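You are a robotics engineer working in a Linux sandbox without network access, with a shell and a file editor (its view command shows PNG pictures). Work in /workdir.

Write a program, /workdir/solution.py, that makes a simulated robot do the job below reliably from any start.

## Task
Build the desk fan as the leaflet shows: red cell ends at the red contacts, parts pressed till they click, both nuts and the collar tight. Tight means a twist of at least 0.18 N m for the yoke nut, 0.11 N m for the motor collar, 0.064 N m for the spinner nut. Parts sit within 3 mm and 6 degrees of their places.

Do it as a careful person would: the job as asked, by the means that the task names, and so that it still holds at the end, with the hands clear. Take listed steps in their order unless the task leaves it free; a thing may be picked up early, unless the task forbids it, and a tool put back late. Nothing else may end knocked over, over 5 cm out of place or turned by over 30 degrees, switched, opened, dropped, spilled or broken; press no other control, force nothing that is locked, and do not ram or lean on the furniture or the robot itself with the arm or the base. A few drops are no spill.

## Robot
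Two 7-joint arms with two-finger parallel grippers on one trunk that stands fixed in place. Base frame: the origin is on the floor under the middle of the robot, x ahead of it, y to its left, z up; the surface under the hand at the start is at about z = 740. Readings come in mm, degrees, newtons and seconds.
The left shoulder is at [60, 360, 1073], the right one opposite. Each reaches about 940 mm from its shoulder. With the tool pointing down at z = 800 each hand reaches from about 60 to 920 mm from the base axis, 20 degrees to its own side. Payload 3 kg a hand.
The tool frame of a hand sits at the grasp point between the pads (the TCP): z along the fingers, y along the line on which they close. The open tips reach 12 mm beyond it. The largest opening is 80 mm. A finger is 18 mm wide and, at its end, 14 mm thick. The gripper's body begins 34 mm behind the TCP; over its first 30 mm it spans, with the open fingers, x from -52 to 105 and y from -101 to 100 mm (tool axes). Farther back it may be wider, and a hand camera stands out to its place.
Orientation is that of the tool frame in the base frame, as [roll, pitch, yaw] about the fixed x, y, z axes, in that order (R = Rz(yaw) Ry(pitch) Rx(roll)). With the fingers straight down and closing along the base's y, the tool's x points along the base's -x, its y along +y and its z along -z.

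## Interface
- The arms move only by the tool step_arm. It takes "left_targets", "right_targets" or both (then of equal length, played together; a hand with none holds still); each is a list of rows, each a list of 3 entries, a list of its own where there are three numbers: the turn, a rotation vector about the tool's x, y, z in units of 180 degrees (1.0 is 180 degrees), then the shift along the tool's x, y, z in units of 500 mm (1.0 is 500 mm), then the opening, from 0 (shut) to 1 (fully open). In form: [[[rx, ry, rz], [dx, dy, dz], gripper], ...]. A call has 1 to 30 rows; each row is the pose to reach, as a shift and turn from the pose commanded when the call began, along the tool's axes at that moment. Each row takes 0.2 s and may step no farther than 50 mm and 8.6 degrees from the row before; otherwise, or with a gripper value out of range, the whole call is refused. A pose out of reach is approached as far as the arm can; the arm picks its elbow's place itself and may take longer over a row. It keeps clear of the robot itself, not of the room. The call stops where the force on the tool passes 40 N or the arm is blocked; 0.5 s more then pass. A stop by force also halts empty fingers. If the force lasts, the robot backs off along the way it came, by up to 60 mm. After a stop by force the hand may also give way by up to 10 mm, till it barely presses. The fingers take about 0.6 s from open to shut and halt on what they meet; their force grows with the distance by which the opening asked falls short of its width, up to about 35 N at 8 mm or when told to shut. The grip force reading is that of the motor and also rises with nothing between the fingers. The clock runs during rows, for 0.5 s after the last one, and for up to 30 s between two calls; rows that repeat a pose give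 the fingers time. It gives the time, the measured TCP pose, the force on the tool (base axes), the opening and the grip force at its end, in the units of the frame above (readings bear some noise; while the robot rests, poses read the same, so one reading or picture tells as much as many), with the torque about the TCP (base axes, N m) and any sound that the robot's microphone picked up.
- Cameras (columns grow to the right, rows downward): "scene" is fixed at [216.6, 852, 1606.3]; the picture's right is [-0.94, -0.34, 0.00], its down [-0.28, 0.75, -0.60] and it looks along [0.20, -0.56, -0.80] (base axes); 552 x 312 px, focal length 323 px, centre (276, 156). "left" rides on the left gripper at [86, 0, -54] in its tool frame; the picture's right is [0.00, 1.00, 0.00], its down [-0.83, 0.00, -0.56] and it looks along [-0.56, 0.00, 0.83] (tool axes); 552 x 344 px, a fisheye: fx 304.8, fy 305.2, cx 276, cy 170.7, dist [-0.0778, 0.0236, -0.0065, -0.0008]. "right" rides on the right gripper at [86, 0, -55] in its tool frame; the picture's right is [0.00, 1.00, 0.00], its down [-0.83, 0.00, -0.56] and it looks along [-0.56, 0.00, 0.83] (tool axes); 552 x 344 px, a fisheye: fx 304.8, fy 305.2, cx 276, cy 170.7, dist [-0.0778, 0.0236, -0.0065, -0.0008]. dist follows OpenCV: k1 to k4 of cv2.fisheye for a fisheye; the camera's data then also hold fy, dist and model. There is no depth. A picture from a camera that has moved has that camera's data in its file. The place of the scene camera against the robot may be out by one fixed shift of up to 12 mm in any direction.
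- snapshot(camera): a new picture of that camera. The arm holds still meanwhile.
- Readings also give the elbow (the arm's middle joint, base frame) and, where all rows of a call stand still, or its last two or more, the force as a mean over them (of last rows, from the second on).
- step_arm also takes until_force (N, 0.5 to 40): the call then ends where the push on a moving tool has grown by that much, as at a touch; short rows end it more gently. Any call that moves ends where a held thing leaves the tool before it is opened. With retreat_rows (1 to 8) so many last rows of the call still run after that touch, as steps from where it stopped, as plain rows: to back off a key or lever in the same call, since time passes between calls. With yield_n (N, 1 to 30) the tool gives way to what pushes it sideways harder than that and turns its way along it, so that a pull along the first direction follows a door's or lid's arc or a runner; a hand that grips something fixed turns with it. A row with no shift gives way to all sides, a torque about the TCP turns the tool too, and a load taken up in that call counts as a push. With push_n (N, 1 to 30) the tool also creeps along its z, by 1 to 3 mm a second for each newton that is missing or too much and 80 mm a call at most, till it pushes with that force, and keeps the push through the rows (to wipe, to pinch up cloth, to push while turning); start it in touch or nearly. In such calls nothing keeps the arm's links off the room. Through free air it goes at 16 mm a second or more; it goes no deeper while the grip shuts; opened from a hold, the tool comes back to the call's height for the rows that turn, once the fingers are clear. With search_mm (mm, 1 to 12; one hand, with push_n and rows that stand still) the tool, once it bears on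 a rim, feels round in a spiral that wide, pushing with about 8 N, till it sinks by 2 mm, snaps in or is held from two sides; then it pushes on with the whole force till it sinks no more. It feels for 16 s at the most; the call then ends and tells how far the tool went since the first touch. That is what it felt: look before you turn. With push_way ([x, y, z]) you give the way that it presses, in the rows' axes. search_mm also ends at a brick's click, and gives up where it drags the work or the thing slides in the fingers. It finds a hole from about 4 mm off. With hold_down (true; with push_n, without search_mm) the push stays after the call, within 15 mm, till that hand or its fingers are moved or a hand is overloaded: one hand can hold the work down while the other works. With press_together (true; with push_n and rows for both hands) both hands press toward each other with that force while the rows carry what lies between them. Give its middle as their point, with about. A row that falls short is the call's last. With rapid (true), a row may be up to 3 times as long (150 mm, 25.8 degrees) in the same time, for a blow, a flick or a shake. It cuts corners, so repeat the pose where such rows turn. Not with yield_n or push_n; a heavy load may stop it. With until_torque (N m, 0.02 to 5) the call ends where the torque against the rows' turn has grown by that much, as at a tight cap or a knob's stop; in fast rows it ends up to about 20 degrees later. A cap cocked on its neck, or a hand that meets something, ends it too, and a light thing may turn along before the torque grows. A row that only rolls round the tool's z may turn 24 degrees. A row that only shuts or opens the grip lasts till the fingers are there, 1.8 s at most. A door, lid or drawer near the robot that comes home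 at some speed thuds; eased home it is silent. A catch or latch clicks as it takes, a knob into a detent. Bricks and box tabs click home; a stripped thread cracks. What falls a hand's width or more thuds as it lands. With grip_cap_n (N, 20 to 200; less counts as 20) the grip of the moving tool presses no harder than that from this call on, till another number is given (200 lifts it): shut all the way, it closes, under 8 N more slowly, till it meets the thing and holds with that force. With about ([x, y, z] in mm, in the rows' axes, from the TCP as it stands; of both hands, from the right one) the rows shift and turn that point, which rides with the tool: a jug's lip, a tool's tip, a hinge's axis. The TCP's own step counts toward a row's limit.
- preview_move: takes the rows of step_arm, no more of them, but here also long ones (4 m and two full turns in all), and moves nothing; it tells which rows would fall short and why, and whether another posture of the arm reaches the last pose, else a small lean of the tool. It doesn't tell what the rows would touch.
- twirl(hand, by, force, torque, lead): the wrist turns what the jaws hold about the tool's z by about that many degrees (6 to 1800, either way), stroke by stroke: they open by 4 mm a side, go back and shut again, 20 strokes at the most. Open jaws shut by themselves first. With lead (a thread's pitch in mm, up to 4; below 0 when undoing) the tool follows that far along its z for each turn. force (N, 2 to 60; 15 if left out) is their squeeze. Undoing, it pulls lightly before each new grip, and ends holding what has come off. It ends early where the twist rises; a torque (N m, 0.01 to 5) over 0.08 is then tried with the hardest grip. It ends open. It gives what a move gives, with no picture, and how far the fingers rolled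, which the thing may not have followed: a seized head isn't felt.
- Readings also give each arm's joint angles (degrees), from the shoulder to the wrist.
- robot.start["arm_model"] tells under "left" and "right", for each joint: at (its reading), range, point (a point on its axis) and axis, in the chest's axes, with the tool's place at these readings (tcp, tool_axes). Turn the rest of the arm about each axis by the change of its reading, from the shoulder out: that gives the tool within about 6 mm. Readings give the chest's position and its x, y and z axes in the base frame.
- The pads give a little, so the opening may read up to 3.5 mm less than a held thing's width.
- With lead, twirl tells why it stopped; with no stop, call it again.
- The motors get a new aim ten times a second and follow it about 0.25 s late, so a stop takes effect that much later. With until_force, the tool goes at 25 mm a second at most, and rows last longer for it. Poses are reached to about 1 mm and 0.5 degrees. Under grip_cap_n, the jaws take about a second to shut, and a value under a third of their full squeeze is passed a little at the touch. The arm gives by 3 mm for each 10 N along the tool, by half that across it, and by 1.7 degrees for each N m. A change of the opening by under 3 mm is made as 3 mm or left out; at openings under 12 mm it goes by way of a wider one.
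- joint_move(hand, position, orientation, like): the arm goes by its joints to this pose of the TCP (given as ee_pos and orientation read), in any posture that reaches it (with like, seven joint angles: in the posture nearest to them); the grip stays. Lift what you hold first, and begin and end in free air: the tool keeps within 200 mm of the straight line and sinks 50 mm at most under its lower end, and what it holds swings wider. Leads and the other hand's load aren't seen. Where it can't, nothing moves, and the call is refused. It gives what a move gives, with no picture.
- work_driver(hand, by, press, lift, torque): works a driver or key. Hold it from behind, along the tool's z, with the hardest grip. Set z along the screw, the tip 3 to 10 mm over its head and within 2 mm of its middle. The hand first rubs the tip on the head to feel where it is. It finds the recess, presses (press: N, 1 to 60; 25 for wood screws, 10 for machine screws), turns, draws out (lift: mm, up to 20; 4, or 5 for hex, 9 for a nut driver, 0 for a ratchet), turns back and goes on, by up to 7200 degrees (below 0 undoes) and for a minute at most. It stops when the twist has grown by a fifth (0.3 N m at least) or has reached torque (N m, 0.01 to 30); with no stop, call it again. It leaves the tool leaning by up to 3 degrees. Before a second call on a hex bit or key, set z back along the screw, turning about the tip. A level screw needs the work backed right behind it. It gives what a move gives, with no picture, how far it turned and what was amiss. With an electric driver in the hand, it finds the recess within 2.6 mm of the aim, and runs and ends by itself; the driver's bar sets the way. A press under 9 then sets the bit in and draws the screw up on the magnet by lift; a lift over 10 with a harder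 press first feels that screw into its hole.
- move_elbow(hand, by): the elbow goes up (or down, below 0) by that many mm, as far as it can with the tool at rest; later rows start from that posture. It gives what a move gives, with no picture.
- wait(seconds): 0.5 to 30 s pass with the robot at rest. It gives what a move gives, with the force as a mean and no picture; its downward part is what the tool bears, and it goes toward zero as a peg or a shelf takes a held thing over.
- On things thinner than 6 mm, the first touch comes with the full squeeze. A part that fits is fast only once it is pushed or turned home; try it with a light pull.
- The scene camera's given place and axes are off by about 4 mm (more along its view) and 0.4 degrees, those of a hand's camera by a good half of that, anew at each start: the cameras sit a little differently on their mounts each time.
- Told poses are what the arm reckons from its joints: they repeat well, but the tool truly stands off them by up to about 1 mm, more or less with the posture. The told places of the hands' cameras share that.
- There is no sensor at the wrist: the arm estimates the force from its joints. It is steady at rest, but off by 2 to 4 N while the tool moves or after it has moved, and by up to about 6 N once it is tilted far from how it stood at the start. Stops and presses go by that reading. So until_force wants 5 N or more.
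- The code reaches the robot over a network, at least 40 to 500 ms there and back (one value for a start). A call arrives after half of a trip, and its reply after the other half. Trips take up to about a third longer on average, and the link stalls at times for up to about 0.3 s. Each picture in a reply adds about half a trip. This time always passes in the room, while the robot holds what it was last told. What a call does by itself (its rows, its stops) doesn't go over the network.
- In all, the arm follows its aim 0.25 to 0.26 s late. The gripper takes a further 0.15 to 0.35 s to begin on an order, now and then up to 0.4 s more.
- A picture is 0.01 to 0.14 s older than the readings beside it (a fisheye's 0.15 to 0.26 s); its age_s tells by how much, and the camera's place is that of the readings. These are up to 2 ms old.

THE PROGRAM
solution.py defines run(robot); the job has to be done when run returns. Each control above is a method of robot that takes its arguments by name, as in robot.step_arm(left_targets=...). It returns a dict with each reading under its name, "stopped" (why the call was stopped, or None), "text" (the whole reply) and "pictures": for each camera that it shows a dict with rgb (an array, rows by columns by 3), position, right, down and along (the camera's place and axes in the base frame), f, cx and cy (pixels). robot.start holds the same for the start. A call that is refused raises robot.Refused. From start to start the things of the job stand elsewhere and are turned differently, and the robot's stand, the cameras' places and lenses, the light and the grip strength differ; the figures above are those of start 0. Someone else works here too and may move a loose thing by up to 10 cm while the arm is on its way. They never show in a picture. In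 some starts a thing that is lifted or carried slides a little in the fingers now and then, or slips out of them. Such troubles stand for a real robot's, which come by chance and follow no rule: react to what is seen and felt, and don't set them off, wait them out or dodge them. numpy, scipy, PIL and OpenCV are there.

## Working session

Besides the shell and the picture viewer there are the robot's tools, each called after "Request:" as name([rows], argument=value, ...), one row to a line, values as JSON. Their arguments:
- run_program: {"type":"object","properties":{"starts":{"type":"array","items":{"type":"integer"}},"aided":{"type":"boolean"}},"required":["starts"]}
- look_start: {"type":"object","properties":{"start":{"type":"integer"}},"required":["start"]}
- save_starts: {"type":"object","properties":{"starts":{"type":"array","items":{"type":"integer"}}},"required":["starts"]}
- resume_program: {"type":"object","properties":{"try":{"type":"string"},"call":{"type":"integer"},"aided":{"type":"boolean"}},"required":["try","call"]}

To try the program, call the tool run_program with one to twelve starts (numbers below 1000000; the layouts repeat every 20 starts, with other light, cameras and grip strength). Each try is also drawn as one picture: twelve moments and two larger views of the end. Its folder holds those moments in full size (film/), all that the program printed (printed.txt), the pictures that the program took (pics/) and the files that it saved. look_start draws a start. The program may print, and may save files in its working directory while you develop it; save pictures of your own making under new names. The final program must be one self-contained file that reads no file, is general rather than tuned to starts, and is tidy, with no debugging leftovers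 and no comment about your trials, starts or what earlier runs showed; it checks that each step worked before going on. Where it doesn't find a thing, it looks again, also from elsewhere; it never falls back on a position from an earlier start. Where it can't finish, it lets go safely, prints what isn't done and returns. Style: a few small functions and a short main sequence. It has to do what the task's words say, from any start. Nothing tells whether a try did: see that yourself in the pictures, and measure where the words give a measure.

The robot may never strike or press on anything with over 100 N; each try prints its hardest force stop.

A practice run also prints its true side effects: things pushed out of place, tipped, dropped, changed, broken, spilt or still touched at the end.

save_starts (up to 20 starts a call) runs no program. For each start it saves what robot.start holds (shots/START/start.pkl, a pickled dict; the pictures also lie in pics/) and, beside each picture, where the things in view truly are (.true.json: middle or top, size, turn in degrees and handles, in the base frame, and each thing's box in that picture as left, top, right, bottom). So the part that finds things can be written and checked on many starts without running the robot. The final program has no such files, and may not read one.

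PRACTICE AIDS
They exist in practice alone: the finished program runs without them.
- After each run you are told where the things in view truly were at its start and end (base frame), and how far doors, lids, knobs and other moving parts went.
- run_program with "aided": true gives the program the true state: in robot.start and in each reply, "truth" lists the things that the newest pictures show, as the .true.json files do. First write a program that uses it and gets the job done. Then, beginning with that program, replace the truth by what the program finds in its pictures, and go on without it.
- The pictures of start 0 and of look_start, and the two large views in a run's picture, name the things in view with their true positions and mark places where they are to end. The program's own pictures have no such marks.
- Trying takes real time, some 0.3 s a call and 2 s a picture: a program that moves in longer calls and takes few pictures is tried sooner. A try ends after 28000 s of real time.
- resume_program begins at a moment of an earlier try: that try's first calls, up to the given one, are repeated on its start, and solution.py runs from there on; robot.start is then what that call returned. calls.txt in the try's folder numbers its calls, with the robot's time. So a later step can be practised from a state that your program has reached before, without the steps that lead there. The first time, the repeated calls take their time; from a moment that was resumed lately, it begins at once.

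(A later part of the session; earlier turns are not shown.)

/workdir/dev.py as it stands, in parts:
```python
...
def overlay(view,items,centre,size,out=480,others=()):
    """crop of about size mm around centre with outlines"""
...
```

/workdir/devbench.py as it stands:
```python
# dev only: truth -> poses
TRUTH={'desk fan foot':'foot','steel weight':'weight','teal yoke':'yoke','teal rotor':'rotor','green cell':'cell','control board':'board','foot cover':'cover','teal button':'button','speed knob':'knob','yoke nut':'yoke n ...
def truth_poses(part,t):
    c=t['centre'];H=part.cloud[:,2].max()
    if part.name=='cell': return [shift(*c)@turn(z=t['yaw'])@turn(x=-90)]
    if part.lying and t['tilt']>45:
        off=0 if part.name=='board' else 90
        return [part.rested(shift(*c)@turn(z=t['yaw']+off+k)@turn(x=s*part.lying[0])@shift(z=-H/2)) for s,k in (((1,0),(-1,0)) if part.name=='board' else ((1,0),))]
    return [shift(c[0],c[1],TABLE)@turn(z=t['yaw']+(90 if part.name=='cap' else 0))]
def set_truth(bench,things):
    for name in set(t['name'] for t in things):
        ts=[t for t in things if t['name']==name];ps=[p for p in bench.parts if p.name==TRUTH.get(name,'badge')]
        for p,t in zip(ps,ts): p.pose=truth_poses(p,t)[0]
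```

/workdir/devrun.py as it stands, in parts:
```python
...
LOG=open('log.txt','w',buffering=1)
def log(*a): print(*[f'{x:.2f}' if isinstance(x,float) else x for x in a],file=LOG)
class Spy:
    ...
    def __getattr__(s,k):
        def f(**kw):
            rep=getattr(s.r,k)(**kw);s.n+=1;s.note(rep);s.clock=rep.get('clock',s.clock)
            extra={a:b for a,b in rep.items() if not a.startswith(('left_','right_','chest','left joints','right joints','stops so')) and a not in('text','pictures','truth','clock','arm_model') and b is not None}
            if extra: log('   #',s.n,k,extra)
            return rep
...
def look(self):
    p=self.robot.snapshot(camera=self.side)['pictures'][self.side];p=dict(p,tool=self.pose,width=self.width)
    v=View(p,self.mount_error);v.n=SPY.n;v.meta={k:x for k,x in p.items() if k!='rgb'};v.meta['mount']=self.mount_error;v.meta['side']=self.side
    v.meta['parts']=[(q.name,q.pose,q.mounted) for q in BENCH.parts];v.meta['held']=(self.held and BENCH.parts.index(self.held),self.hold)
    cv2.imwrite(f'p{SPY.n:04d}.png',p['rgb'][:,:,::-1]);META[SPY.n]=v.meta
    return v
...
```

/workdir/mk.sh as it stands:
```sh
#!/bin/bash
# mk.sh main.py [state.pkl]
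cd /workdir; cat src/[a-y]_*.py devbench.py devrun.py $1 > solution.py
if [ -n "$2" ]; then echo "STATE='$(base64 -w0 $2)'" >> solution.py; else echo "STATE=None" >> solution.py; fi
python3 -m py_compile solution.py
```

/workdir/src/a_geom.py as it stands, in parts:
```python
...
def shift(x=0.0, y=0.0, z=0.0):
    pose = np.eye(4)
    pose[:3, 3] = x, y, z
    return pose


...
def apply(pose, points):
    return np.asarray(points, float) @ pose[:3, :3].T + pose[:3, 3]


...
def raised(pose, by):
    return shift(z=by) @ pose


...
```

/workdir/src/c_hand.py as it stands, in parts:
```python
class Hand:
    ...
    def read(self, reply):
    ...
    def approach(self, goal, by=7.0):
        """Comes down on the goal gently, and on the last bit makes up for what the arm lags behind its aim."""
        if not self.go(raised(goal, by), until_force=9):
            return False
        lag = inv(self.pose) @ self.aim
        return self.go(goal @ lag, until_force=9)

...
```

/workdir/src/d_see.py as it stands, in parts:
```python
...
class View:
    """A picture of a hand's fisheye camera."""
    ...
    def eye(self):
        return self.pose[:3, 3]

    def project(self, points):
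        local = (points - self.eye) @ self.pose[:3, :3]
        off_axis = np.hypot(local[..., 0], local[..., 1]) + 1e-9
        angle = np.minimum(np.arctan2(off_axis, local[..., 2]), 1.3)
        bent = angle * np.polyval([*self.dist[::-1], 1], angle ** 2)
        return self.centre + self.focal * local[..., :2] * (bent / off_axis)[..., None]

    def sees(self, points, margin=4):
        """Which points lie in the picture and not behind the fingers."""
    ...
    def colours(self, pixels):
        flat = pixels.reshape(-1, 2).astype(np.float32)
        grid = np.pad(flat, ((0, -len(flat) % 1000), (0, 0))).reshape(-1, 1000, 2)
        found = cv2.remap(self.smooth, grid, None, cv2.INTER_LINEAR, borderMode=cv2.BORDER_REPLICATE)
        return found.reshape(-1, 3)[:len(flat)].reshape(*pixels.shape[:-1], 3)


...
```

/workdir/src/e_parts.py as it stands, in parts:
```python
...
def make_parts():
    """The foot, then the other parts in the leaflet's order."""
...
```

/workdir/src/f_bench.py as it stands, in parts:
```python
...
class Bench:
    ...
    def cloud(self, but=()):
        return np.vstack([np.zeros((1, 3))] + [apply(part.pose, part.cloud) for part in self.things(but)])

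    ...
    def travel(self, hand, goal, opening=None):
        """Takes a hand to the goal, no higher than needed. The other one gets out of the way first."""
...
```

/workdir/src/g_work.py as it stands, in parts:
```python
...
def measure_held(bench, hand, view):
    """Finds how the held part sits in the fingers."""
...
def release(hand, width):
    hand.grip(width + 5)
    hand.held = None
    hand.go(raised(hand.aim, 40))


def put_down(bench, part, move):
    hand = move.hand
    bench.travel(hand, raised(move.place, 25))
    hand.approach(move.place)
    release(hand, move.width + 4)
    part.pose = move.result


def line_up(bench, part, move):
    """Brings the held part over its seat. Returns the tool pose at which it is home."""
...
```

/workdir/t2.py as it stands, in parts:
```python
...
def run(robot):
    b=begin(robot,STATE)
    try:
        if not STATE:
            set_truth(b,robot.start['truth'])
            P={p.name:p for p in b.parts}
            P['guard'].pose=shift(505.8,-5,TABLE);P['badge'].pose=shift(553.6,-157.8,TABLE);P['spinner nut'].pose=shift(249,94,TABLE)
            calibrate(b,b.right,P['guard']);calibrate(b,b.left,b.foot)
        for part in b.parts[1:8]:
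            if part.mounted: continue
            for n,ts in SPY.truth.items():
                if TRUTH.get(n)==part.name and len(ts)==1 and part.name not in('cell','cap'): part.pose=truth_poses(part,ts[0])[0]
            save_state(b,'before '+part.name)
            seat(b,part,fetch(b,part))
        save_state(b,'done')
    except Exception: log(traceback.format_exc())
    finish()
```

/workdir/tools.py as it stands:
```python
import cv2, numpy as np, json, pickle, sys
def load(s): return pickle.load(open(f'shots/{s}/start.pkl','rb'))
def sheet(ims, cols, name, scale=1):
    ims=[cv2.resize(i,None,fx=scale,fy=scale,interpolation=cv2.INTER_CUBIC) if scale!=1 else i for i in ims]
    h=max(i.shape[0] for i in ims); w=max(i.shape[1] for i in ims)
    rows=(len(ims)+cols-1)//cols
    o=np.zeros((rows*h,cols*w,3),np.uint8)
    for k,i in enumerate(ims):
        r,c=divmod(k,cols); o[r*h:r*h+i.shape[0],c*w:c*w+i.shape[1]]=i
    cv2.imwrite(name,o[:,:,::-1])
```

```bash
cd /workdir && cat runs/012_start3/log.txt | cut -c1-220 | head -70
```

```text
   # 3 snapshot {'taken': ''}
   # 5 snapshot {'taken': ''}
   # 7 snapshot {'taken': ''}
   # 9 snapshot {'taken': ''}
  fit 3 guard 1 share 0.53 moved [0.1 0.2 0.7] [0. 0. 0.]
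  fit 3 guard 1 share 0.87 moved [ 0.   0.  -0.1] [0. 0. 0.]
mount 4 [ 0.6 -2.7  3.7] [-1.  -0.2 -0.1]
   # 13 snapshot {'taken': ''}
   # 15 snapshot {'taken': ''}
   # 17 snapshot {'taken': ''}
   # 19 snapshot {'taken': ''}
  fit 13 foot 1 share 0.67 moved [-0.4  0.5  3. ] [0.  0.  0.1]
  fit 13 foot 1 share 0.86 moved [ 0.   0.  -2.5] [ 0.   0.  -0.6]
mount 4 [-0.2 -1.2  1.8] [-0.  -0.1  0.4]
== state before board call 19 t 48.20
board left tilt 45 -32 False plan 0.21
   # 21 snapshot {'taken': ''}
  fit 21 board 1 share 0.77 moved [-0.3 -0.1 -0. ] [-0.   0.  -0.1]
   width 52.60
   # 28 step_arm {'stopped': "stopped in row 1 (left hand): the force on the tool changed by as much as was asked; the commanded pose now lies on the row's line, as far along as the tool got", 'stopped in row 1 (left han
board left tilt 15 15 True plan 0.02
   # 32 snapshot {'taken': ''}
  fit 32 board 1 share 0.11 moved [3.5 2.2 0. ] [ 0.   0.  -0.7]
   width 0.00
   # 39 snapshot {'taken': ''}
  fit 39 board 1 share 0.13 moved [-0.1  0.  -0. ] [ 0.  -0.2 -0. ]
  fit 39 foot 1 share 0.87 moved [ 0.1 -0.2  0.2] [-0.  0. -0.]
   lined off [-0.3 -0.3 -0.7] rot [ 0.1 -0.2 -0.3] F [-0.1  1.3  1. ] T [-6. -3. 21.] w 0.00
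== state lined board call 41 t 85.50
   lowered off [-0.4  0.6  1.5] rot [-0.2  0.3 -0.2] F [-0.1  0.9  0.9] T [-4. -8. 30.] w 0.00
   push 8 off [ 0.   0.2 -3.1] rot [-0.   0.7 -0.2] F [-3.2  3.2  8.4] T [-14.   1.  12.] w 0.00
   push 15 off [ 0.1  0.2 -3.8] rot [-0.   0.6 -0.2] F [-4.8  2.9 14.4] T [-15.   3.  12.] w 0.00
   # 45 snapshot {'taken': ''}
   # 49 snapshot {'taken': ''}
  fit 49 foot 1 share 0.84 moved [ 2.4 -0.5  0.1] [0.  0.  1.7]
  fit 49 board 1 share 0.22 moved [-0.9  0.2  0.3] [ 0.  0. -0.]
   truth [([655.0, 286.0, 746.0], -69.0, 101), ([506.0, 164.0, 769.0], 9.0, 0)]
== state before cell call 49 t 94.10
cell left tilt 15 15 True plan 0.02
   # 51 snapshot {'taken': ''}
  fit 51 cell 1 share 0.91 moved [-1.2  0.5  0.1] [ 0.  -0.  -0.1]
   width 63.80
   # 58 snapshot {'taken': ''}
  fit 58 cell 1 share 0.72 moved [-0.9  0.3  0.6] [-0.  -0.2  0. ]
  fit 58 foot 2 share 0.65 moved [-0.3  0.  -0.5] [ 0.   0.  -0.5]
   lined off [ 0.3  0.8 -0.1] rot [ 0.2  0.2 -0.3] F [0.7 0.3 0.5] T [-10.  17.   6.] w 63.80
== state lined cell call 60 t 111.90
   lowered off [0.4 0.7 0.9] rot [-0.3 -0.1  0.2] F [-0.3  0.2  2.7] T [-15.   3.  11.] w 63.80
   # 62 snapshot {'taken': ''}
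   # 65 snapshot {'taken': ''}
   # 67 step_arm {'stopped': "stopped in row 1 (left hand): the force on the tool changed by as much as was asked; the commanded pose now lies on the row's line, as far along as the tool got", 'stopped in row 1 (left han
   tip off [ 0.4 -0.   7.2] rot [-0.   0.1  0.2] F [0.6 0.8 0.2] T [-13.  15.   5.] w 0.00
   push 8 off [ 0.8 -0.1  5.3] rot [-0.1 -0.1  0.2] F [2.3 0.5 7.9] T [-1. 22. 23.] w 0.00
   # 69 step_arm {'heard': 'snap'}
   push 15 off [ 1.7 -0.   1.3] rot [-0.1 -0.1  0.3] F [-0.6  2.  15.6] T [-3. 17. 20.] w 0.00
   push 25 off [3.2 0.1 0.9] rot [ 0.1 -0.4  0.3] F [ 1.6  3.3 22.1] T [ 1. 12. 22.] w 0.00
   # 73 snapshot {'taken': ''}
  fit 73 foot 2 share 0.57 moved [-0.7  0.3  0. ] [0.  0.  0.7]
  fit 73 cell 1 share 0.84 moved [ 0.9  0.4 -0.4] [ 0.  0. -0.]
   truth [([506.0, 164.0, 769.0], 9.0, 0), ([471.0, 163.0, 755.0], 9.0, 41), ([331.0, 200.0, 754.0], -69.0, 8)]
== state before cell call 73 t 125.20
cell left tilt 15 15 True plan 0.02
   # 75 snapshot {'taken': ''}
  fit 75 cell 1 share 0.95 moved [-0.4  0.4 -0.1] [-0.   0.  -0.1]
   width 63.80
   # 82 snapshot {'taken': ''}
  fit 82 cell 1 share 0.83 moved [-0.4  0.1 -0. ] [-0.2 -0.2  0.3]
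  fit 82 foot 3 share 0.57 moved [-0.   0.6  0.1] [-0.   0.   0.1]
   lined off [ 0.2 -0.7 -0.3] rot [ 0.2 -0.   0.1] F [0.7 1.6 1.3] T [-33.  10.  22.] w 63.80
== state lined cell call 84 t 141.40
```

```bash
cd /workdir && sed -i "s/and a not in('text','pictures','truth','clock','arm_model') and b is not None}/and a not in('text','pictures','truth','clock','arm_model','taken') and b is not None and not a.startswith('stopped in')}\n            if 'stopped' in extra: extra['stopped']=extra['stopped'][11:].split('; the comm')[0].replace('the force on the tool changed by as much as was asked','touch')/" devrun.py; tail -n +71 runs/012_start3/log.txt | grep -v snapshot | cut -c1-150; sed -n 24,32p runs/012_start3/calls.txt | cut -c1-330; ls runs/012_start3/film
```

```text
   lowered off [ 0.4 -0.   0.9] rot [ 0.2 -0.   0.1] F [1.7 1.2 4.3] T [-30.  14.  23.] w 63.80
   # 91 step_arm {'stopped': "stopped in row 1 (left hand): the force on the tool changed by as much as was asked; the commanded pose now lies on the 
   tip off [0.3 0.5 7.7] rot [0.1 0.3 0.1] F [-0.3  1.1  0.2] T [-11.  11.  14.] w 0.00
   push 8 off [1.6 0.4 6.4] rot [0.1 0.1 0.1] F [0.6 2.1 7.8] T [-1.  6. 12.] w 0.00
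   # 93 step_arm {'heard': 'snap'}
   push 15 off [2.  0.5 1.1] rot [0.1 0.  0.1] F [ 0.6  1.7 12.8] T [-12. -16.  26.] w 0.00
   push 25 off [3.1 0.6 0.8] rot [ 0.2 -0.   0.1] F [-1.5  3.1 23.9] T [  1. -12.  25.] w 0.00
  fit 97 foot 3 share 0.63 moved [-0.1 -0.1  0.4] [ 0.  -0.   0.1]
  fit 97 cell 1 share 0.85 moved [ 0.8 -0.1  0.1] [-0. -0.  0.]
   truth [([506.0, 165.0, 769.0], 9.0, 0), ([471.0, 163.0, 755.0], 9.0, 41), ([540.0, 174.0, 755.0], 10.0, 37)]
== state before weight call 97 t 155.20
weight left tilt 15 15 True plan 0.04
  fit 99 weight 1 share 0.65 moved [-1.1 -0.3 -0.1] [-0. -0.  0.]
   width 36.40
  fit 106 weight 1 share 0.67 moved [-1.6  0.2  0.6] [ 0. -1.  0.]
  fit 106 foot 4 share 0.57 moved [ 0.1  0.2 -0. ] [ 0. -0. -1.]
   lined off [-0.  -0.2 -0.5] rot [ 0.1 -0.4 -0. ] F [ 0.   0.5 -0.5] T [9. 9. 0.] w 36.40
== state lined weight call 108 t 174.00
   lowered off [ 0.5 -0.2  0.1] rot [ 0.  -0.4  0. ] F [-0.6  0.2 -0.1] T [ 1. -9. 10.] w 36.40
  fit 114 foot 4 share 0.58 moved [-0.  -0.4 -0.1] [ 0.  -0.   0.8]
  fit 114 weight 1 share 0.73 moved [ 0.   0.5 -0.8] [-0. -0.  0.]
   truth [([506.0, 165.0, 769.0], 9.0, 0), ([506.0, 165.0, 756.0], 39.0, 0)]
== state before cover call 114 t 180.60
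cover left tilt 30 30 True plan 0.05
  fit 117 cover 1 share 0.90 moved [-1.2 -0.6 -0.3] [-0.  -0.  -0.1]
   width 27.40
  fit 124 cover 1 share 0.69 moved [-0.2  0.2  0.3] [-0.1 -0.4 -0.4]
  fit 124 foot 5 share 0.00 moved [-0. -0.  0.] [0. 0. 0.]
   lined off [-0.2  0.3 -0.1] rot [ 0.2 -0.1  0. ] F [-0.1  1.   1.7] T [-14. -25.  10.] w 27.40
== state lined cover call 126 t 200.30
   # 127 step_arm {'stopped': "stopped in row 1 (left hand): the force on the tool changed by as much as was asked; the commanded pose now lies on the
   lowered off [0.1 0.3 1.1] rot [ 0.2 -0.1  0. ] F [0.7 1.2 2.7] T [-17.  -1.  18.] w 27.40
   push 8 off [0.5 0.2 1.1] rot [ 0.2 -0.1  0. ] F [-0.2  1.3  7.7] T [-15.  -1.  18.] w 27.40
   push 20 off [ 0.7 -0.1  0.9] rot [ 0.2 -0.   0. ] F [-4.9  3.2 19.4] T [-13.   4.  18.] w 27.40
  fit 134 foot 5 share 0.50 moved [-0.   0.1 -0. ] [-0.   0.   0.9]
  fit 134 cover 1 share 0.75 moved [ 0.1 -0.5  1.5] [ 0. -0. -0.]
   truth [([506.0, 164.0, 768.0], 8.0, 0), ([506.0, 165.0, 769.0], 9.0, 0)]
== state before button call 134 t 209.80
button left tilt 0 0 True plan 0.02
  fit 136 button 1 share 0.87 moved [-0.3  1.6 -0.1] [0. 0. 0.]
   width 11.80
  fit 143 button 1 share 0.77 moved [0.3 0.  0.1] [ 0.  -0.1  0. ]
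  fit 143 foot 6 share 0.63 moved [-0.3  0.2  0.4] [ 0.   0.  -2.4]
   lined off [-0.1  0.1 -0. ] rot [-0.   0.1  0.1] F [-0.1  0.2  0.9] T [ 8. -6. 13.] w 11.80
== state lined button call 145 t 225.80
   # 146 step_arm {'stopped': "stopped in row 1 (left hand): the force on the tool changed by as much as was asked; the commanded pose now lies on the
   lowered off [-0.  -0.4  0.8] rot [-0.   0.1  0.1] F [-0.4 -0.2  1.4] T [5. 2. 7.] w 11.80
   push 8 off [ 0.2 -0.2  0.6] rot [-0.1  0.   0.1] F [-0.1 -0.9  6.2] T [ 7.  5. 10.] w 11.80
   push 12 off [ 0.3 -0.2 -0.2] rot [-0.  -0.2  0.1] F [ 0.  -0.1 10.9] T [11.  7.  7.] w 11.80
  fit 153 foot 6 share 0.76 moved [ 0.6  0.1 -0.1] [0.  0.  0.4]
  fit 153 button 1 share 0.88 moved [-0.7 -0.5  1.1] [ 0. -0. -0.]
   truth [([490.0, 117.0, 776.0], 8.0, 0), ([506.0, 165.0, 769.0], 9.0, 0)]
== state before knob call 153 t 235.80
knob left tilt 0 0 True plan 0.02
  fit 155 knob 1 share 0.80 moved [ 0.5  1.4 -0. ] [-0.  0.  0.]
   width 19.90
  fit 162 knob 1 share 0.70 moved [0.3 0.1 0. ] [ 0.  -1.1 -0. ]
  fit 162 foot 7 share 0.54 moved [-0.5  0.4  0.2] [-0.   0.   1.5]
   lined off [-0.  -0.7 -0.5] rot [ 0.2 -0.   0.1] F [-0.2  0.4  0.8] T [ 2.  8. 12.] w 19.90
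== state lined knob call 164 t 254.40
   # 165 step_arm {'stopped': "stopped in row 1 (left hand): the force on the tool changed by as much as was asked; the commanded pose now lies on the
   lowered off [ 0.2 -0.6  1.8] rot [ 0.2 -0.   0.1] F [-1.2 -0.4  2.2] T [ 4. -4. 16.] w 19.90
   push 8 off [ 0.4 -0.5  1.5] rot [ 0.2 -0.2  0.1] F [-1.3 -1.   7.4] T [ 7. -3. 17.] w 19.90
   push 12 off [ 0.8 -0.7  1. ] rot [ 0.3 -0.2  0.1] F [-2.5 -0.8 12.2] T [ 8.  8. 18.] w 19.90
  fit 172 foot 7 share 0.65 moved [0.6 0.1 0.2] [ 0.   0.  -2.8]
  fit 172 knob 1 share 0.82 moved [1.8 0.8 1.5] [-0.  0.  0.]
   truth [([532.0, 126.0, 778.0], 10.0, 0), ([506.0, 165.0, 769.0], 9.0, 0)]
== state done call 172 t 263.40
end call 172 t 263.40
24 56.7 s step_arm
25 58.4 s step_arm
26 59.3 s step_arm
27 63.8 s step_arm
28 65.1 s step_arm
29 66.3 s step_arm
30 67.3 s step_arm
31 73.4 s step_arm
32 73.5 s snapshot
00_0s.png
01_27s.png
02_44s.png
03_64s.png
04_85s.png
05_105s.png
06_118s.png
07_140s.png
08_172s.png
09_209s.png
10_233s.png
11_264s.png
```

```bash
cd /workdir && python3 - <<'EOF'
s=open('devrun.py').read()
s=s.replace("            if extra: log(","""            for sd in('left','right'):
                if (sd+'_targets' in kw or kw.get('hand')==sd) and sd+'_ee_pos' in rep:
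                    print(s.n,s.clock,k,sd[0],len(kw.get(sd+'_targets',[])),{a:b for a,b in kw.items() if 'targets' not in a and a not in('push_way','hand','like','position','orientation')} or '',rep[sd+'_ee_pos'],rep[sd+'_orientation'],'F',rep[sd+'_ft_force'],'T',rep[sd+'_torque'],'w',rep[sd+'_gripper_width'],rep[sd+'_gripper_force'],extra or '',file=DETAIL)
            if extra: log(""")
s=s.replace("def log(*a)","DETAIL=open('detail.txt','w',buffering=1)\ndef log(*a)")
open('devrun.py','w').write(s)
s=open('src/g_work.py').read()
s=s.replace('''    bench.travel(hand, raised(move.place, 25))
    hand.approach(move.place)
    release(hand, move.width + 4)
''','''    bench.travel(hand, raised(move.place, 25))
    measure_held(bench, hand, hand.look())
    hand.approach(move.place)
    hand.look()
    release(hand, move.width + 4)
    hand.look()
''')
open('src/g_work.py','w').write(s)
EOF
cat > show.py <<'EOF'
# show.py run n:size[:part] ... -> v/a.png ; overlays the fitted poses
from dev import *
import sys
run=glob.glob(f'runs/{int(sys.argv[1].split("_")[0]):03d}_start'+(sys.argv[1].split('_')[1] if '_' in sys.argv[1] else '*'))[0]
META,FITS=pickle.load(open(run+'/meta.pkl','rb'));parts=make_parts()
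def getview(n):
    m=META[n];return View(dict(m,rgb=cv2.imread(f'{run}/p{n:04d}.png')[:,:,::-1]),m['mount'])
if __name__=='__main__':
  ims=[]
  for a in sys.argv[2:]:
    a=a.split(':');n=int(a[0]);v=getview(n);m=META[n]
    if len(a)==1: ims.append(v.rgb.astype(np.uint8));continue
    it={k:P for nn,L,sh in FITS if nn==n for k,P in L}
    c=v.tool[:3,3]+v.tool[:3,2]*10
    if len(a)>2 and a[2] not in('','-'):
        k=[i for i,p in enumerate(parts) if p.name.startswith(a[2].rstrip('2'))][-1 if a[2][-1]=='2' else 0];P=it.get(k,m['parts'][k][1]);c=apply(P,parts[k].cloud.mean(0))
    ims.append(overlay(v,[] if a[-1]=='-' else [(parts[k].shape,P) for k,P in it.items()],c,float(a[1]),400))
  sheet(ims,min(4 if ims[0].shape[1]==400 else 3,len(ims)),'v/a.png')
EOF
sed -i 's/b.parts\[1:8\]/b.parts[1:2]/' t2.py; ./mk.sh t2.py runs/012_start3/state19.pkl
```

```text
(no output)
```

Request:
resume_program(try="012_start3", call=19, aided=true)

```text
start 3: the program ran to its end; ended at 95 s after 33 calls; force stops 0; side effects: none; picture: runs/013_start3/film.png
truly, at the start (base frame, mm): desk fan foot middle [504.0, 164.0, 769.0], turned 8.0 degrees; steel weight middle [302.0, 548.0, 750.0], turned -128.0 degrees; teal yoke middle [458.0, 582.0, 789.0], turned 154.0 degrees; teal rotor middle [347.0, -25.0, 752.0], turned -89.0 degrees; green cell middle [316.0, 241.0, 754.0], turned -69.0 degrees; green cell middle [331.0, 200.0, 754.0], turned -69.0 degrees; control board middle [266.0, -133.0, 746.0], turned -60.0 degrees; foot cover middle [301.0, 405.0, 755.0], turned 1.0 degrees; teal button middle [330.0, 134.0, 745.0], turned 76.0 degrees; speed knob middle [290.0, -224.0, 746.0], turned -161.0 degrees; yoke nut middle [376.0, -171.0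, 749.0], turned -21.0 degrees; fan drum middle [499.0, 368.0, 774.0], turned -71.0 degrees; pivot cap middle [441.0, -301.0, 747.0], turned 33.0 degrees; pivot cap middle [505.0, -119.0, 747.0], turned -121.0 degrees; fan motor middle [655.0, -118.0, 756.0], turned -43.0 degrees; motor collar middle [450.0, -135.0, 750.0], turned -90.0 degrees
truly, at the end (base frame, mm): desk fan foot middle [504.0, 164.0, 769.0], turned 7.0 degrees; teal rotor middle [347.0, -25.0, 752.0], turned -89.0 degrees; green cell middle [316.0, 241.0, 754.0], turned -69.0 degrees; green cell middle [331.0, 200.0, 754.0], turned -69.0 degrees; control board middle [656.0, 286.0, 746.0], turned -76.0 degrees; foot cover middle [301.0, 405.0, 755.0], turned 1.0 degrees; teal button middle [330.0, 134.0, 745.0], turned 76.0 degrees; speed knob middle [290.0, -224.0, 746.0], turned -161.0 degrees; yoke nut middle [376.0, -171.0, 749.0], turned -21.0 degrees; fan drum middle [499.0, 368.0, 774.0], turned -71.0 degrees; pivot cap middle [441.0, -301.0, 747.0], turned 33.0 degrees; pivot cap middle [505.0, -119.0, 747.0], turned -121.0 degrees; fan motor middle [655.0, -118.0, 756.0], turned -43.0 degrees; motor collar middle [450.0, -135.0, 750.0], turned -90.0 degrees; spinner nut middle [247.0, 93.0, 746.0], turned 68.0 degrees; fan guard middle [506.0, -5.0, 752.0], turned -84.0 degrees
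```

```bash
cd /workdir && head -9 runs/013_start3/log.txt | cut -c1-200; head -12 runs/013_start3/detail.txt | cut -c1-220; ls runs/013_start3/p0*; python3 show.py 13 21:90:board 28:90 31:110:: 34
```

```text
== state before board call 19 t 0.00
board left tilt 45 -32 False plan 0.22
  fit 21 board 1 share 0.73 moved [-0.3 -0.1 -0.1] [-0.   0.  -0.2]
   width 52.60
  fit 28 board 1 share 0.58 moved [-0.5  0.4  0.5] [-0.   1.8  0. ]
   # 29 step_arm {'stopped': 'row 1 (left hand): touch'}
board left tilt 15 15 True plan 0.02
  fit 35 board 1 share 0.11 moved [2.9 3.6 0. ] [ 0.  0. -7.]
   width 0.00
20 52.9 step_arm l 16  [265.9, -132.3, 812.3] [179.8, -45.0, 30.2] F [-1.7, -0.5, -2.3] T [0.21, -0.16, 0.05] w 59.9 0.0 
22 54.0 step_arm l 1  [265.0, -132.1, 791.4] [180.0, -45.0, 29.7] F [-0.8, 0.0, -2.8] T [0.23, -0.15, 0.07] w 59.9 0.0 
23 55.7 step_arm l 1 {'until_force': 9} [265.1, -132.1, 763.4] [180.0, -45.0, 29.7] F [-0.7, -0.3, -2.1] T [0.19, -0.16, 0.11] w 59.9 0.1 
24 56.6 step_arm l 1 {'until_force': 9} [266.5, -133.7, 757.2] [-180.0, -44.9, 29.7] F [-1.2, 0.0, -2.3] T [0.08, -0.15, 0.08] w 59.9 0.0 
25 58.3 step_arm l 1  [266.5, -133.6, 757.1] [-180.0, -44.9, 29.7] F [-1.0, -0.1, -2.4] T [0.09, -0.14, 0.1] w 52.6 41.0 
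26 59.1 step_arm l 1  [266.8, -132.6, 787.4] [-180.0, -44.9, 29.7] F [-1.3, -0.2, -2.2] T [0.2, -0.18, -0.08] w 52.6 41.3 
27 63.7 step_arm l 19  [634.2, 272.9, 783.5] [-179.8, 32.1, 30.3] F [-1.0, 1.3, 3.0] T [0.09, -0.22, 0.23] w 52.6 41.2 
29 65.1 step_arm l 1 {'until_force': 9} [634.0, 272.3, 776.9] [-179.9, 32.0, 30.1] F [0.5, 1.0, 1.3] T [-0.1, -0.02, 0.13] w 52.6 40.9 {'stopped': 'row 1 (left hand): touch'}
31 66.5 step_arm l 1  [634.2, 272.0, 777.0] [-180.0, 31.8, 30.1] F [0.8, 1.1, 2.1] T [0.05, 0.03, 0.17] w 58.8 0.1 
32 67.3 step_arm l 1  [633.6, 273.3, 817.2] [-179.9, 31.9, 30.1] F [1.1, 0.6, 1.5] T [0.02, -0.02, 0.09] w 58.8 0.1 
34 73.7 step_arm l 27  [630.0, 270.6, 816.7] [-180.0, -14.9, -150.1] F [0.6, 0.7, 1.6] T [-0.06, 0.03, 0.12] w 58.8 0.0 
36 74.8 step_arm l 1  [633.0, 273.9, 796.4] [180.0, -15.0, -157.1] F [-0.5, 1.2, 1.1] T [-0.22, -0.02, 0.02] w 58.8 0.1 
runs/013_start3/p0021.png
runs/013_start3/p0028.png
runs/013_start3/p0030.png
runs/013_start3/p0033.png
runs/013_start3/p0035.png
runs/013_start3/p0042.png
runs/013_start3/p0048.png
runs/013_start3/p0052.pngTraceback (most recent call last):
  File "/workdir/show.py", line 11, in <module>
    a=a.split(':');n=int(a[0]);v=getview(n);m=META[n]
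                                 ~~~~~~~^^^
  File "/workdir/show.py", line 7, in getview
    m=META[n];return View(dict(m,rgb=cv2.imread(f'{run}/p{n:04d}.png')[:,:,::-1]),m['mount'])
      ~~~~^^^
KeyError: 31
```

```bash
cd /workdir && python3 show.py 13 28 30 33 && python3 - <<'EOF'
import cv2,numpy as np
a=cv2.imread('/workdir/v/a.png');f=cv2.imread('/workdir/runs/013_start3/film/03_64s.png') if 0 else None
import glob;print(glob.glob('/workdir/runs/013_start3/film/*'))
EOF
```

```text
['/workdir/runs/013_start3/film/02_16s.png', '/workdir/runs/013_start3/film/05_53s.png', '/workdir/runs/013_start3/film/10_90s.png', '/workdir/runs/013_start3/film/07_64s.png', '/workdir/runs/013_start3/film/09_85s.png', '/workdir/runs/013_start3/film/06_58s.png', '/workdir/runs/013_start3/film/01_6s.png', '/workdir/runs/013_start3/film/03_34s.png', '/workdir/runs/013_start3/film/00_0s.png', '/workdir/runs/013_start3/film/08_74s.png', '/workdir/runs/013_start3/film/11_95s.png', '/workdir/runs/013_start3/film/04_44s.png']
```

View /workdir/v/a.png

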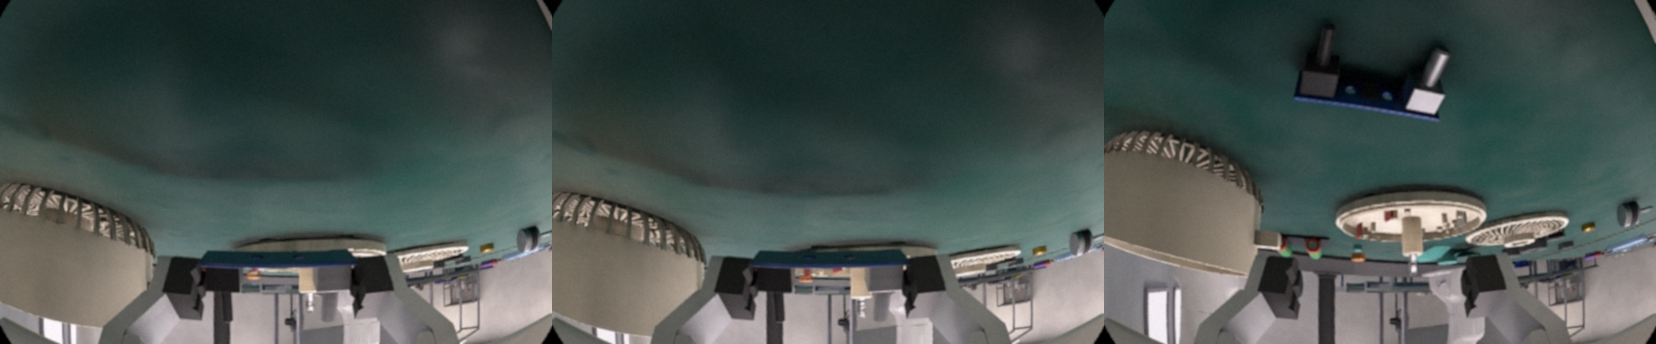

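```bash
cd /workdir
cat > m3.py <<'EOF'
from dev import *
ims=[]
for s in (6,10,17):
    p,t=pickle.load(open(f'data/d{s}.pkl','rb'))
    ims+=[p['survey'][k]['rgb'] for k in ((0,3,5,7) if s!=10 else (1,2,4,5))]
sheet(ims,4,'v/a.png',0.75)
EOF
python3 m3.py
```

```text
(no output)
```

View /workdir/v/a.png

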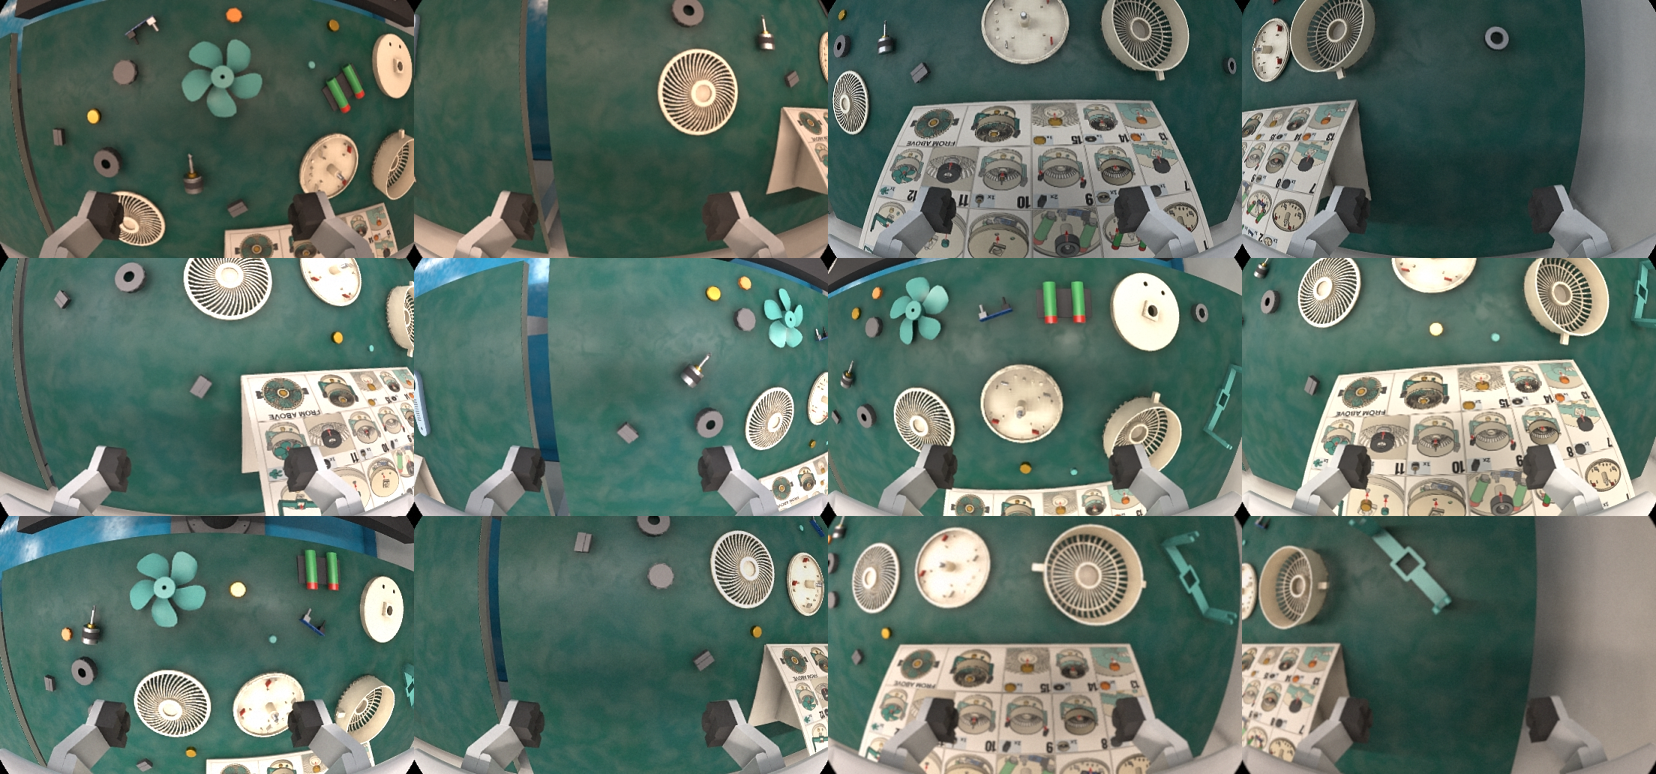

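```bash
cd /workdir && cat > devdata.py <<'EOF'
from dev import *
exec(open('devbench.py').read())
import json
def start_views(s):
    st=load(s);th={}
    for c in('left','right','scene'):
        for t in json.load(open(f'shots/{s}/pics/000_{c}.true.json'))['things']: th[t['name'],tuple(t['centre'])]=t
    V=[]
    for c in('left','right'):
        T=shift(*st[c+'_ee_pos']);T[:3,:3]=Rotation.from_euler('xyz',st[c+'_orientation'],degrees=True).as_matrix()
        V.append(View(dict(st['pictures'][c],tool=T,width=80),np.eye(4)))
    return V,list(th.values())
def survey_views(s):
    p,t=pickle.load(open(f'data/d{s}.pkl','rb'))
    return [View(q,np.eye(4)) for q in p['survey']],t
EOF
cat > m3.py <<'EOF'
from devdata import *
import collections
parts={p.name:p for p in make_parts()}
ring=lambda r,z,c=(0,0):np.array([(c[0]+r*np.cos(a),c[1]+r*np.sin(a),z) for a in np.arange(0,6.28,.5)])
marks={'foot':('cream',ring(22,5)),'cover':('cream',ring(35,15)),'weight':('steel',ring(14,20)),'yoke nut':('grey',ring(9,18)),'collar':('grey2',ring(17,21)),'button':('teal',ring(1.5,10)),'knob':('yellow',ring(4,13)),'rotor':('teal2',ring(9,24)),'yoke':('teal3',np.array([(x*s,0,11) for s in(-1,1) for x in range(30,60,5)])),'spinner nut':('orange',ring(4,12)),'cap':('grey3',np.array([(x,7,z) for x in(-6,0,6) for z in (7,11)])),'cell':('green',np.array([(0,-8,z) for z in range(-22,12,4)])),'motor':('band',np.array([(x,15,15) for x in(-3,0,3)]))}
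D=collections.defaultdict(list)
sets=[start_views(s) for s in range(20)]+[survey_views(s) for s in(6,10,17)]
fp=np.array([(11,s*y,z) for s in(-1,1) for y,z in((54,0),(54,-4),(55.5,-8),(57,-12),(59,-16),(61,-20))])
for V,tr in sets:
    for v in V:
        col=lambda P:v.colours(v.project(P))
        w=np.median(col(apply(v.tool,fp)),0)
        g=np.mgrid[230:800:10,-450:750:10].reshape(2,-1).T;G=np.c_[g,740+0*g[:,0]];G=G[v.sees(G)];tab=np.median(col(G),0)
        f=lambda c:np.r_[np.log((c+4)/(w+4))[[0,2]]-np.log((c[1]+4)/(w[1]+4)),np.log((c[1]+4)/(tab[1]+4))]
        D['table'].append(f(tab));D['white'].append(np.r_[np.log(w[[0,2]]/w[1]),np.log(w[1]/tab[1])]);D['tabraw'].append(np.r_[np.log(tab[[0,2]]/tab[1]),np.log(tab[1])])
        for t in tr:
            n=TRUTH[t['name']]
            if n in marks:
                P=apply(truth_poses(parts[n],t)[0],marks[n][1])
                if v.sees(P).all() and np.linalg.norm((P[0]-v.eye)[:2])<v.eye[2]-740:
                    D[marks[n][0]].append(f(np.median(col(P),0)))
                    if n=='cell': D['red'].append(f(np.median(col(apply(truth_poses(parts[n],t)[0],[(0,-8,27),(0,-8,26)])),0)))
for k,a in D.items():
    a=np.array(a);print(f'{k:7}',len(a),*[np.percentile(a[:,i],[3,25,50,75,97]) for i in range(3)])
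EOF
python3 m3.py
```

```text
table   64 [-0.51 -0.46 -0.43 -0.39  0.07] [-0.13 -0.1  -0.08 -0.05  0.01] [0. 0. 0. 0. 0.]
white   64 [-0.48 -0.04  0.01  0.04  0.11] [-0.11 -0.08 -0.02  0.01  0.04] [-0.04  0.41  0.5   0.6   0.75]
tabraw  64 [-0.58 -0.5  -0.46 -0.39 -0.29] [-0.18 -0.13 -0.1  -0.08 -0.04] [4.23 4.35 4.45 4.59 4.75]
cream   51 [-0.04  0.04  0.06  0.09  0.29] [-0.16 -0.13 -0.1  -0.06  0.03] [0.65 0.77 0.85 0.9  0.97]
steel   14 [-0.09 -0.01 -0.    0.02  0.14] [-0.08 -0.    0.01  0.03  0.08] [-0.1   0.08  0.33  0.49  0.79]
teal2   21 [-0.49 -0.43 -0.36 -0.27  0.08] [-0.09 -0.06 -0.04  0.    0.05] [0.53 0.62 0.64 0.69 0.79]
green   22 [-0.7  -0.51 -0.4  -0.35 -0.06] [-0.5  -0.41 -0.37 -0.35 -0.27] [0.46 0.56 0.61 0.65 0.72]
red     22 [0.48 0.78 0.81 0.93 1.11] [-0.26 -0.1  -0.07 -0.05  0.  ] [-0.28 -0.07  0.09  0.17  0.3 ]
teal    20 [-0.46 -0.43 -0.37 -0.32 -0.24] [-0.09 -0.07 -0.04 -0.01  0.04] [0.43 0.57 0.62 0.66 0.7 ]
yellow  18 [0.03 0.21 0.27 0.3  0.43] [-1.04 -0.97 -0.91 -0.84 -0.34] [0.22 0.33 0.47 0.65 1.01]
grey    17 [0.02 0.05 0.07 0.08 0.56] [-0.04 -0.01 -0.    0.04  0.1 ] [0.23 0.29 0.32 0.38 0.44]
band    26 [-0.03  0.02  0.05  0.08  0.54] [-0.03 -0.    0.03  0.06  0.09] [-0.45 -0.28 -0.22 -0.17 -0.05]
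grey2   26 [-0.03  0.03  0.06  0.08  0.58] [-0.04 -0.01  0.01  0.05  0.1 ] [0.13 0.22 0.26 0.29 0.38]
teal3   17 [-0.58 -0.55 -0.54 -0.52 -0.37] [-0.08 -0.06 -0.05 -0.03  0.01] [0.34 0.46 0.52 0.55 0.63]
grey3   44 [-0.02  0.02  0.05  0.08  0.57] [-0.04 -0.01  0.01  0.05  0.1 ] [0.08 0.16 0.21 0.26 0.35]
orange  8 [0.24 0.42 0.46 0.54 0.67] [-0.66 -0.6  -0.47 -0.36 -0.35] [0.43 0.55 0.57 0.65 0.66]
```

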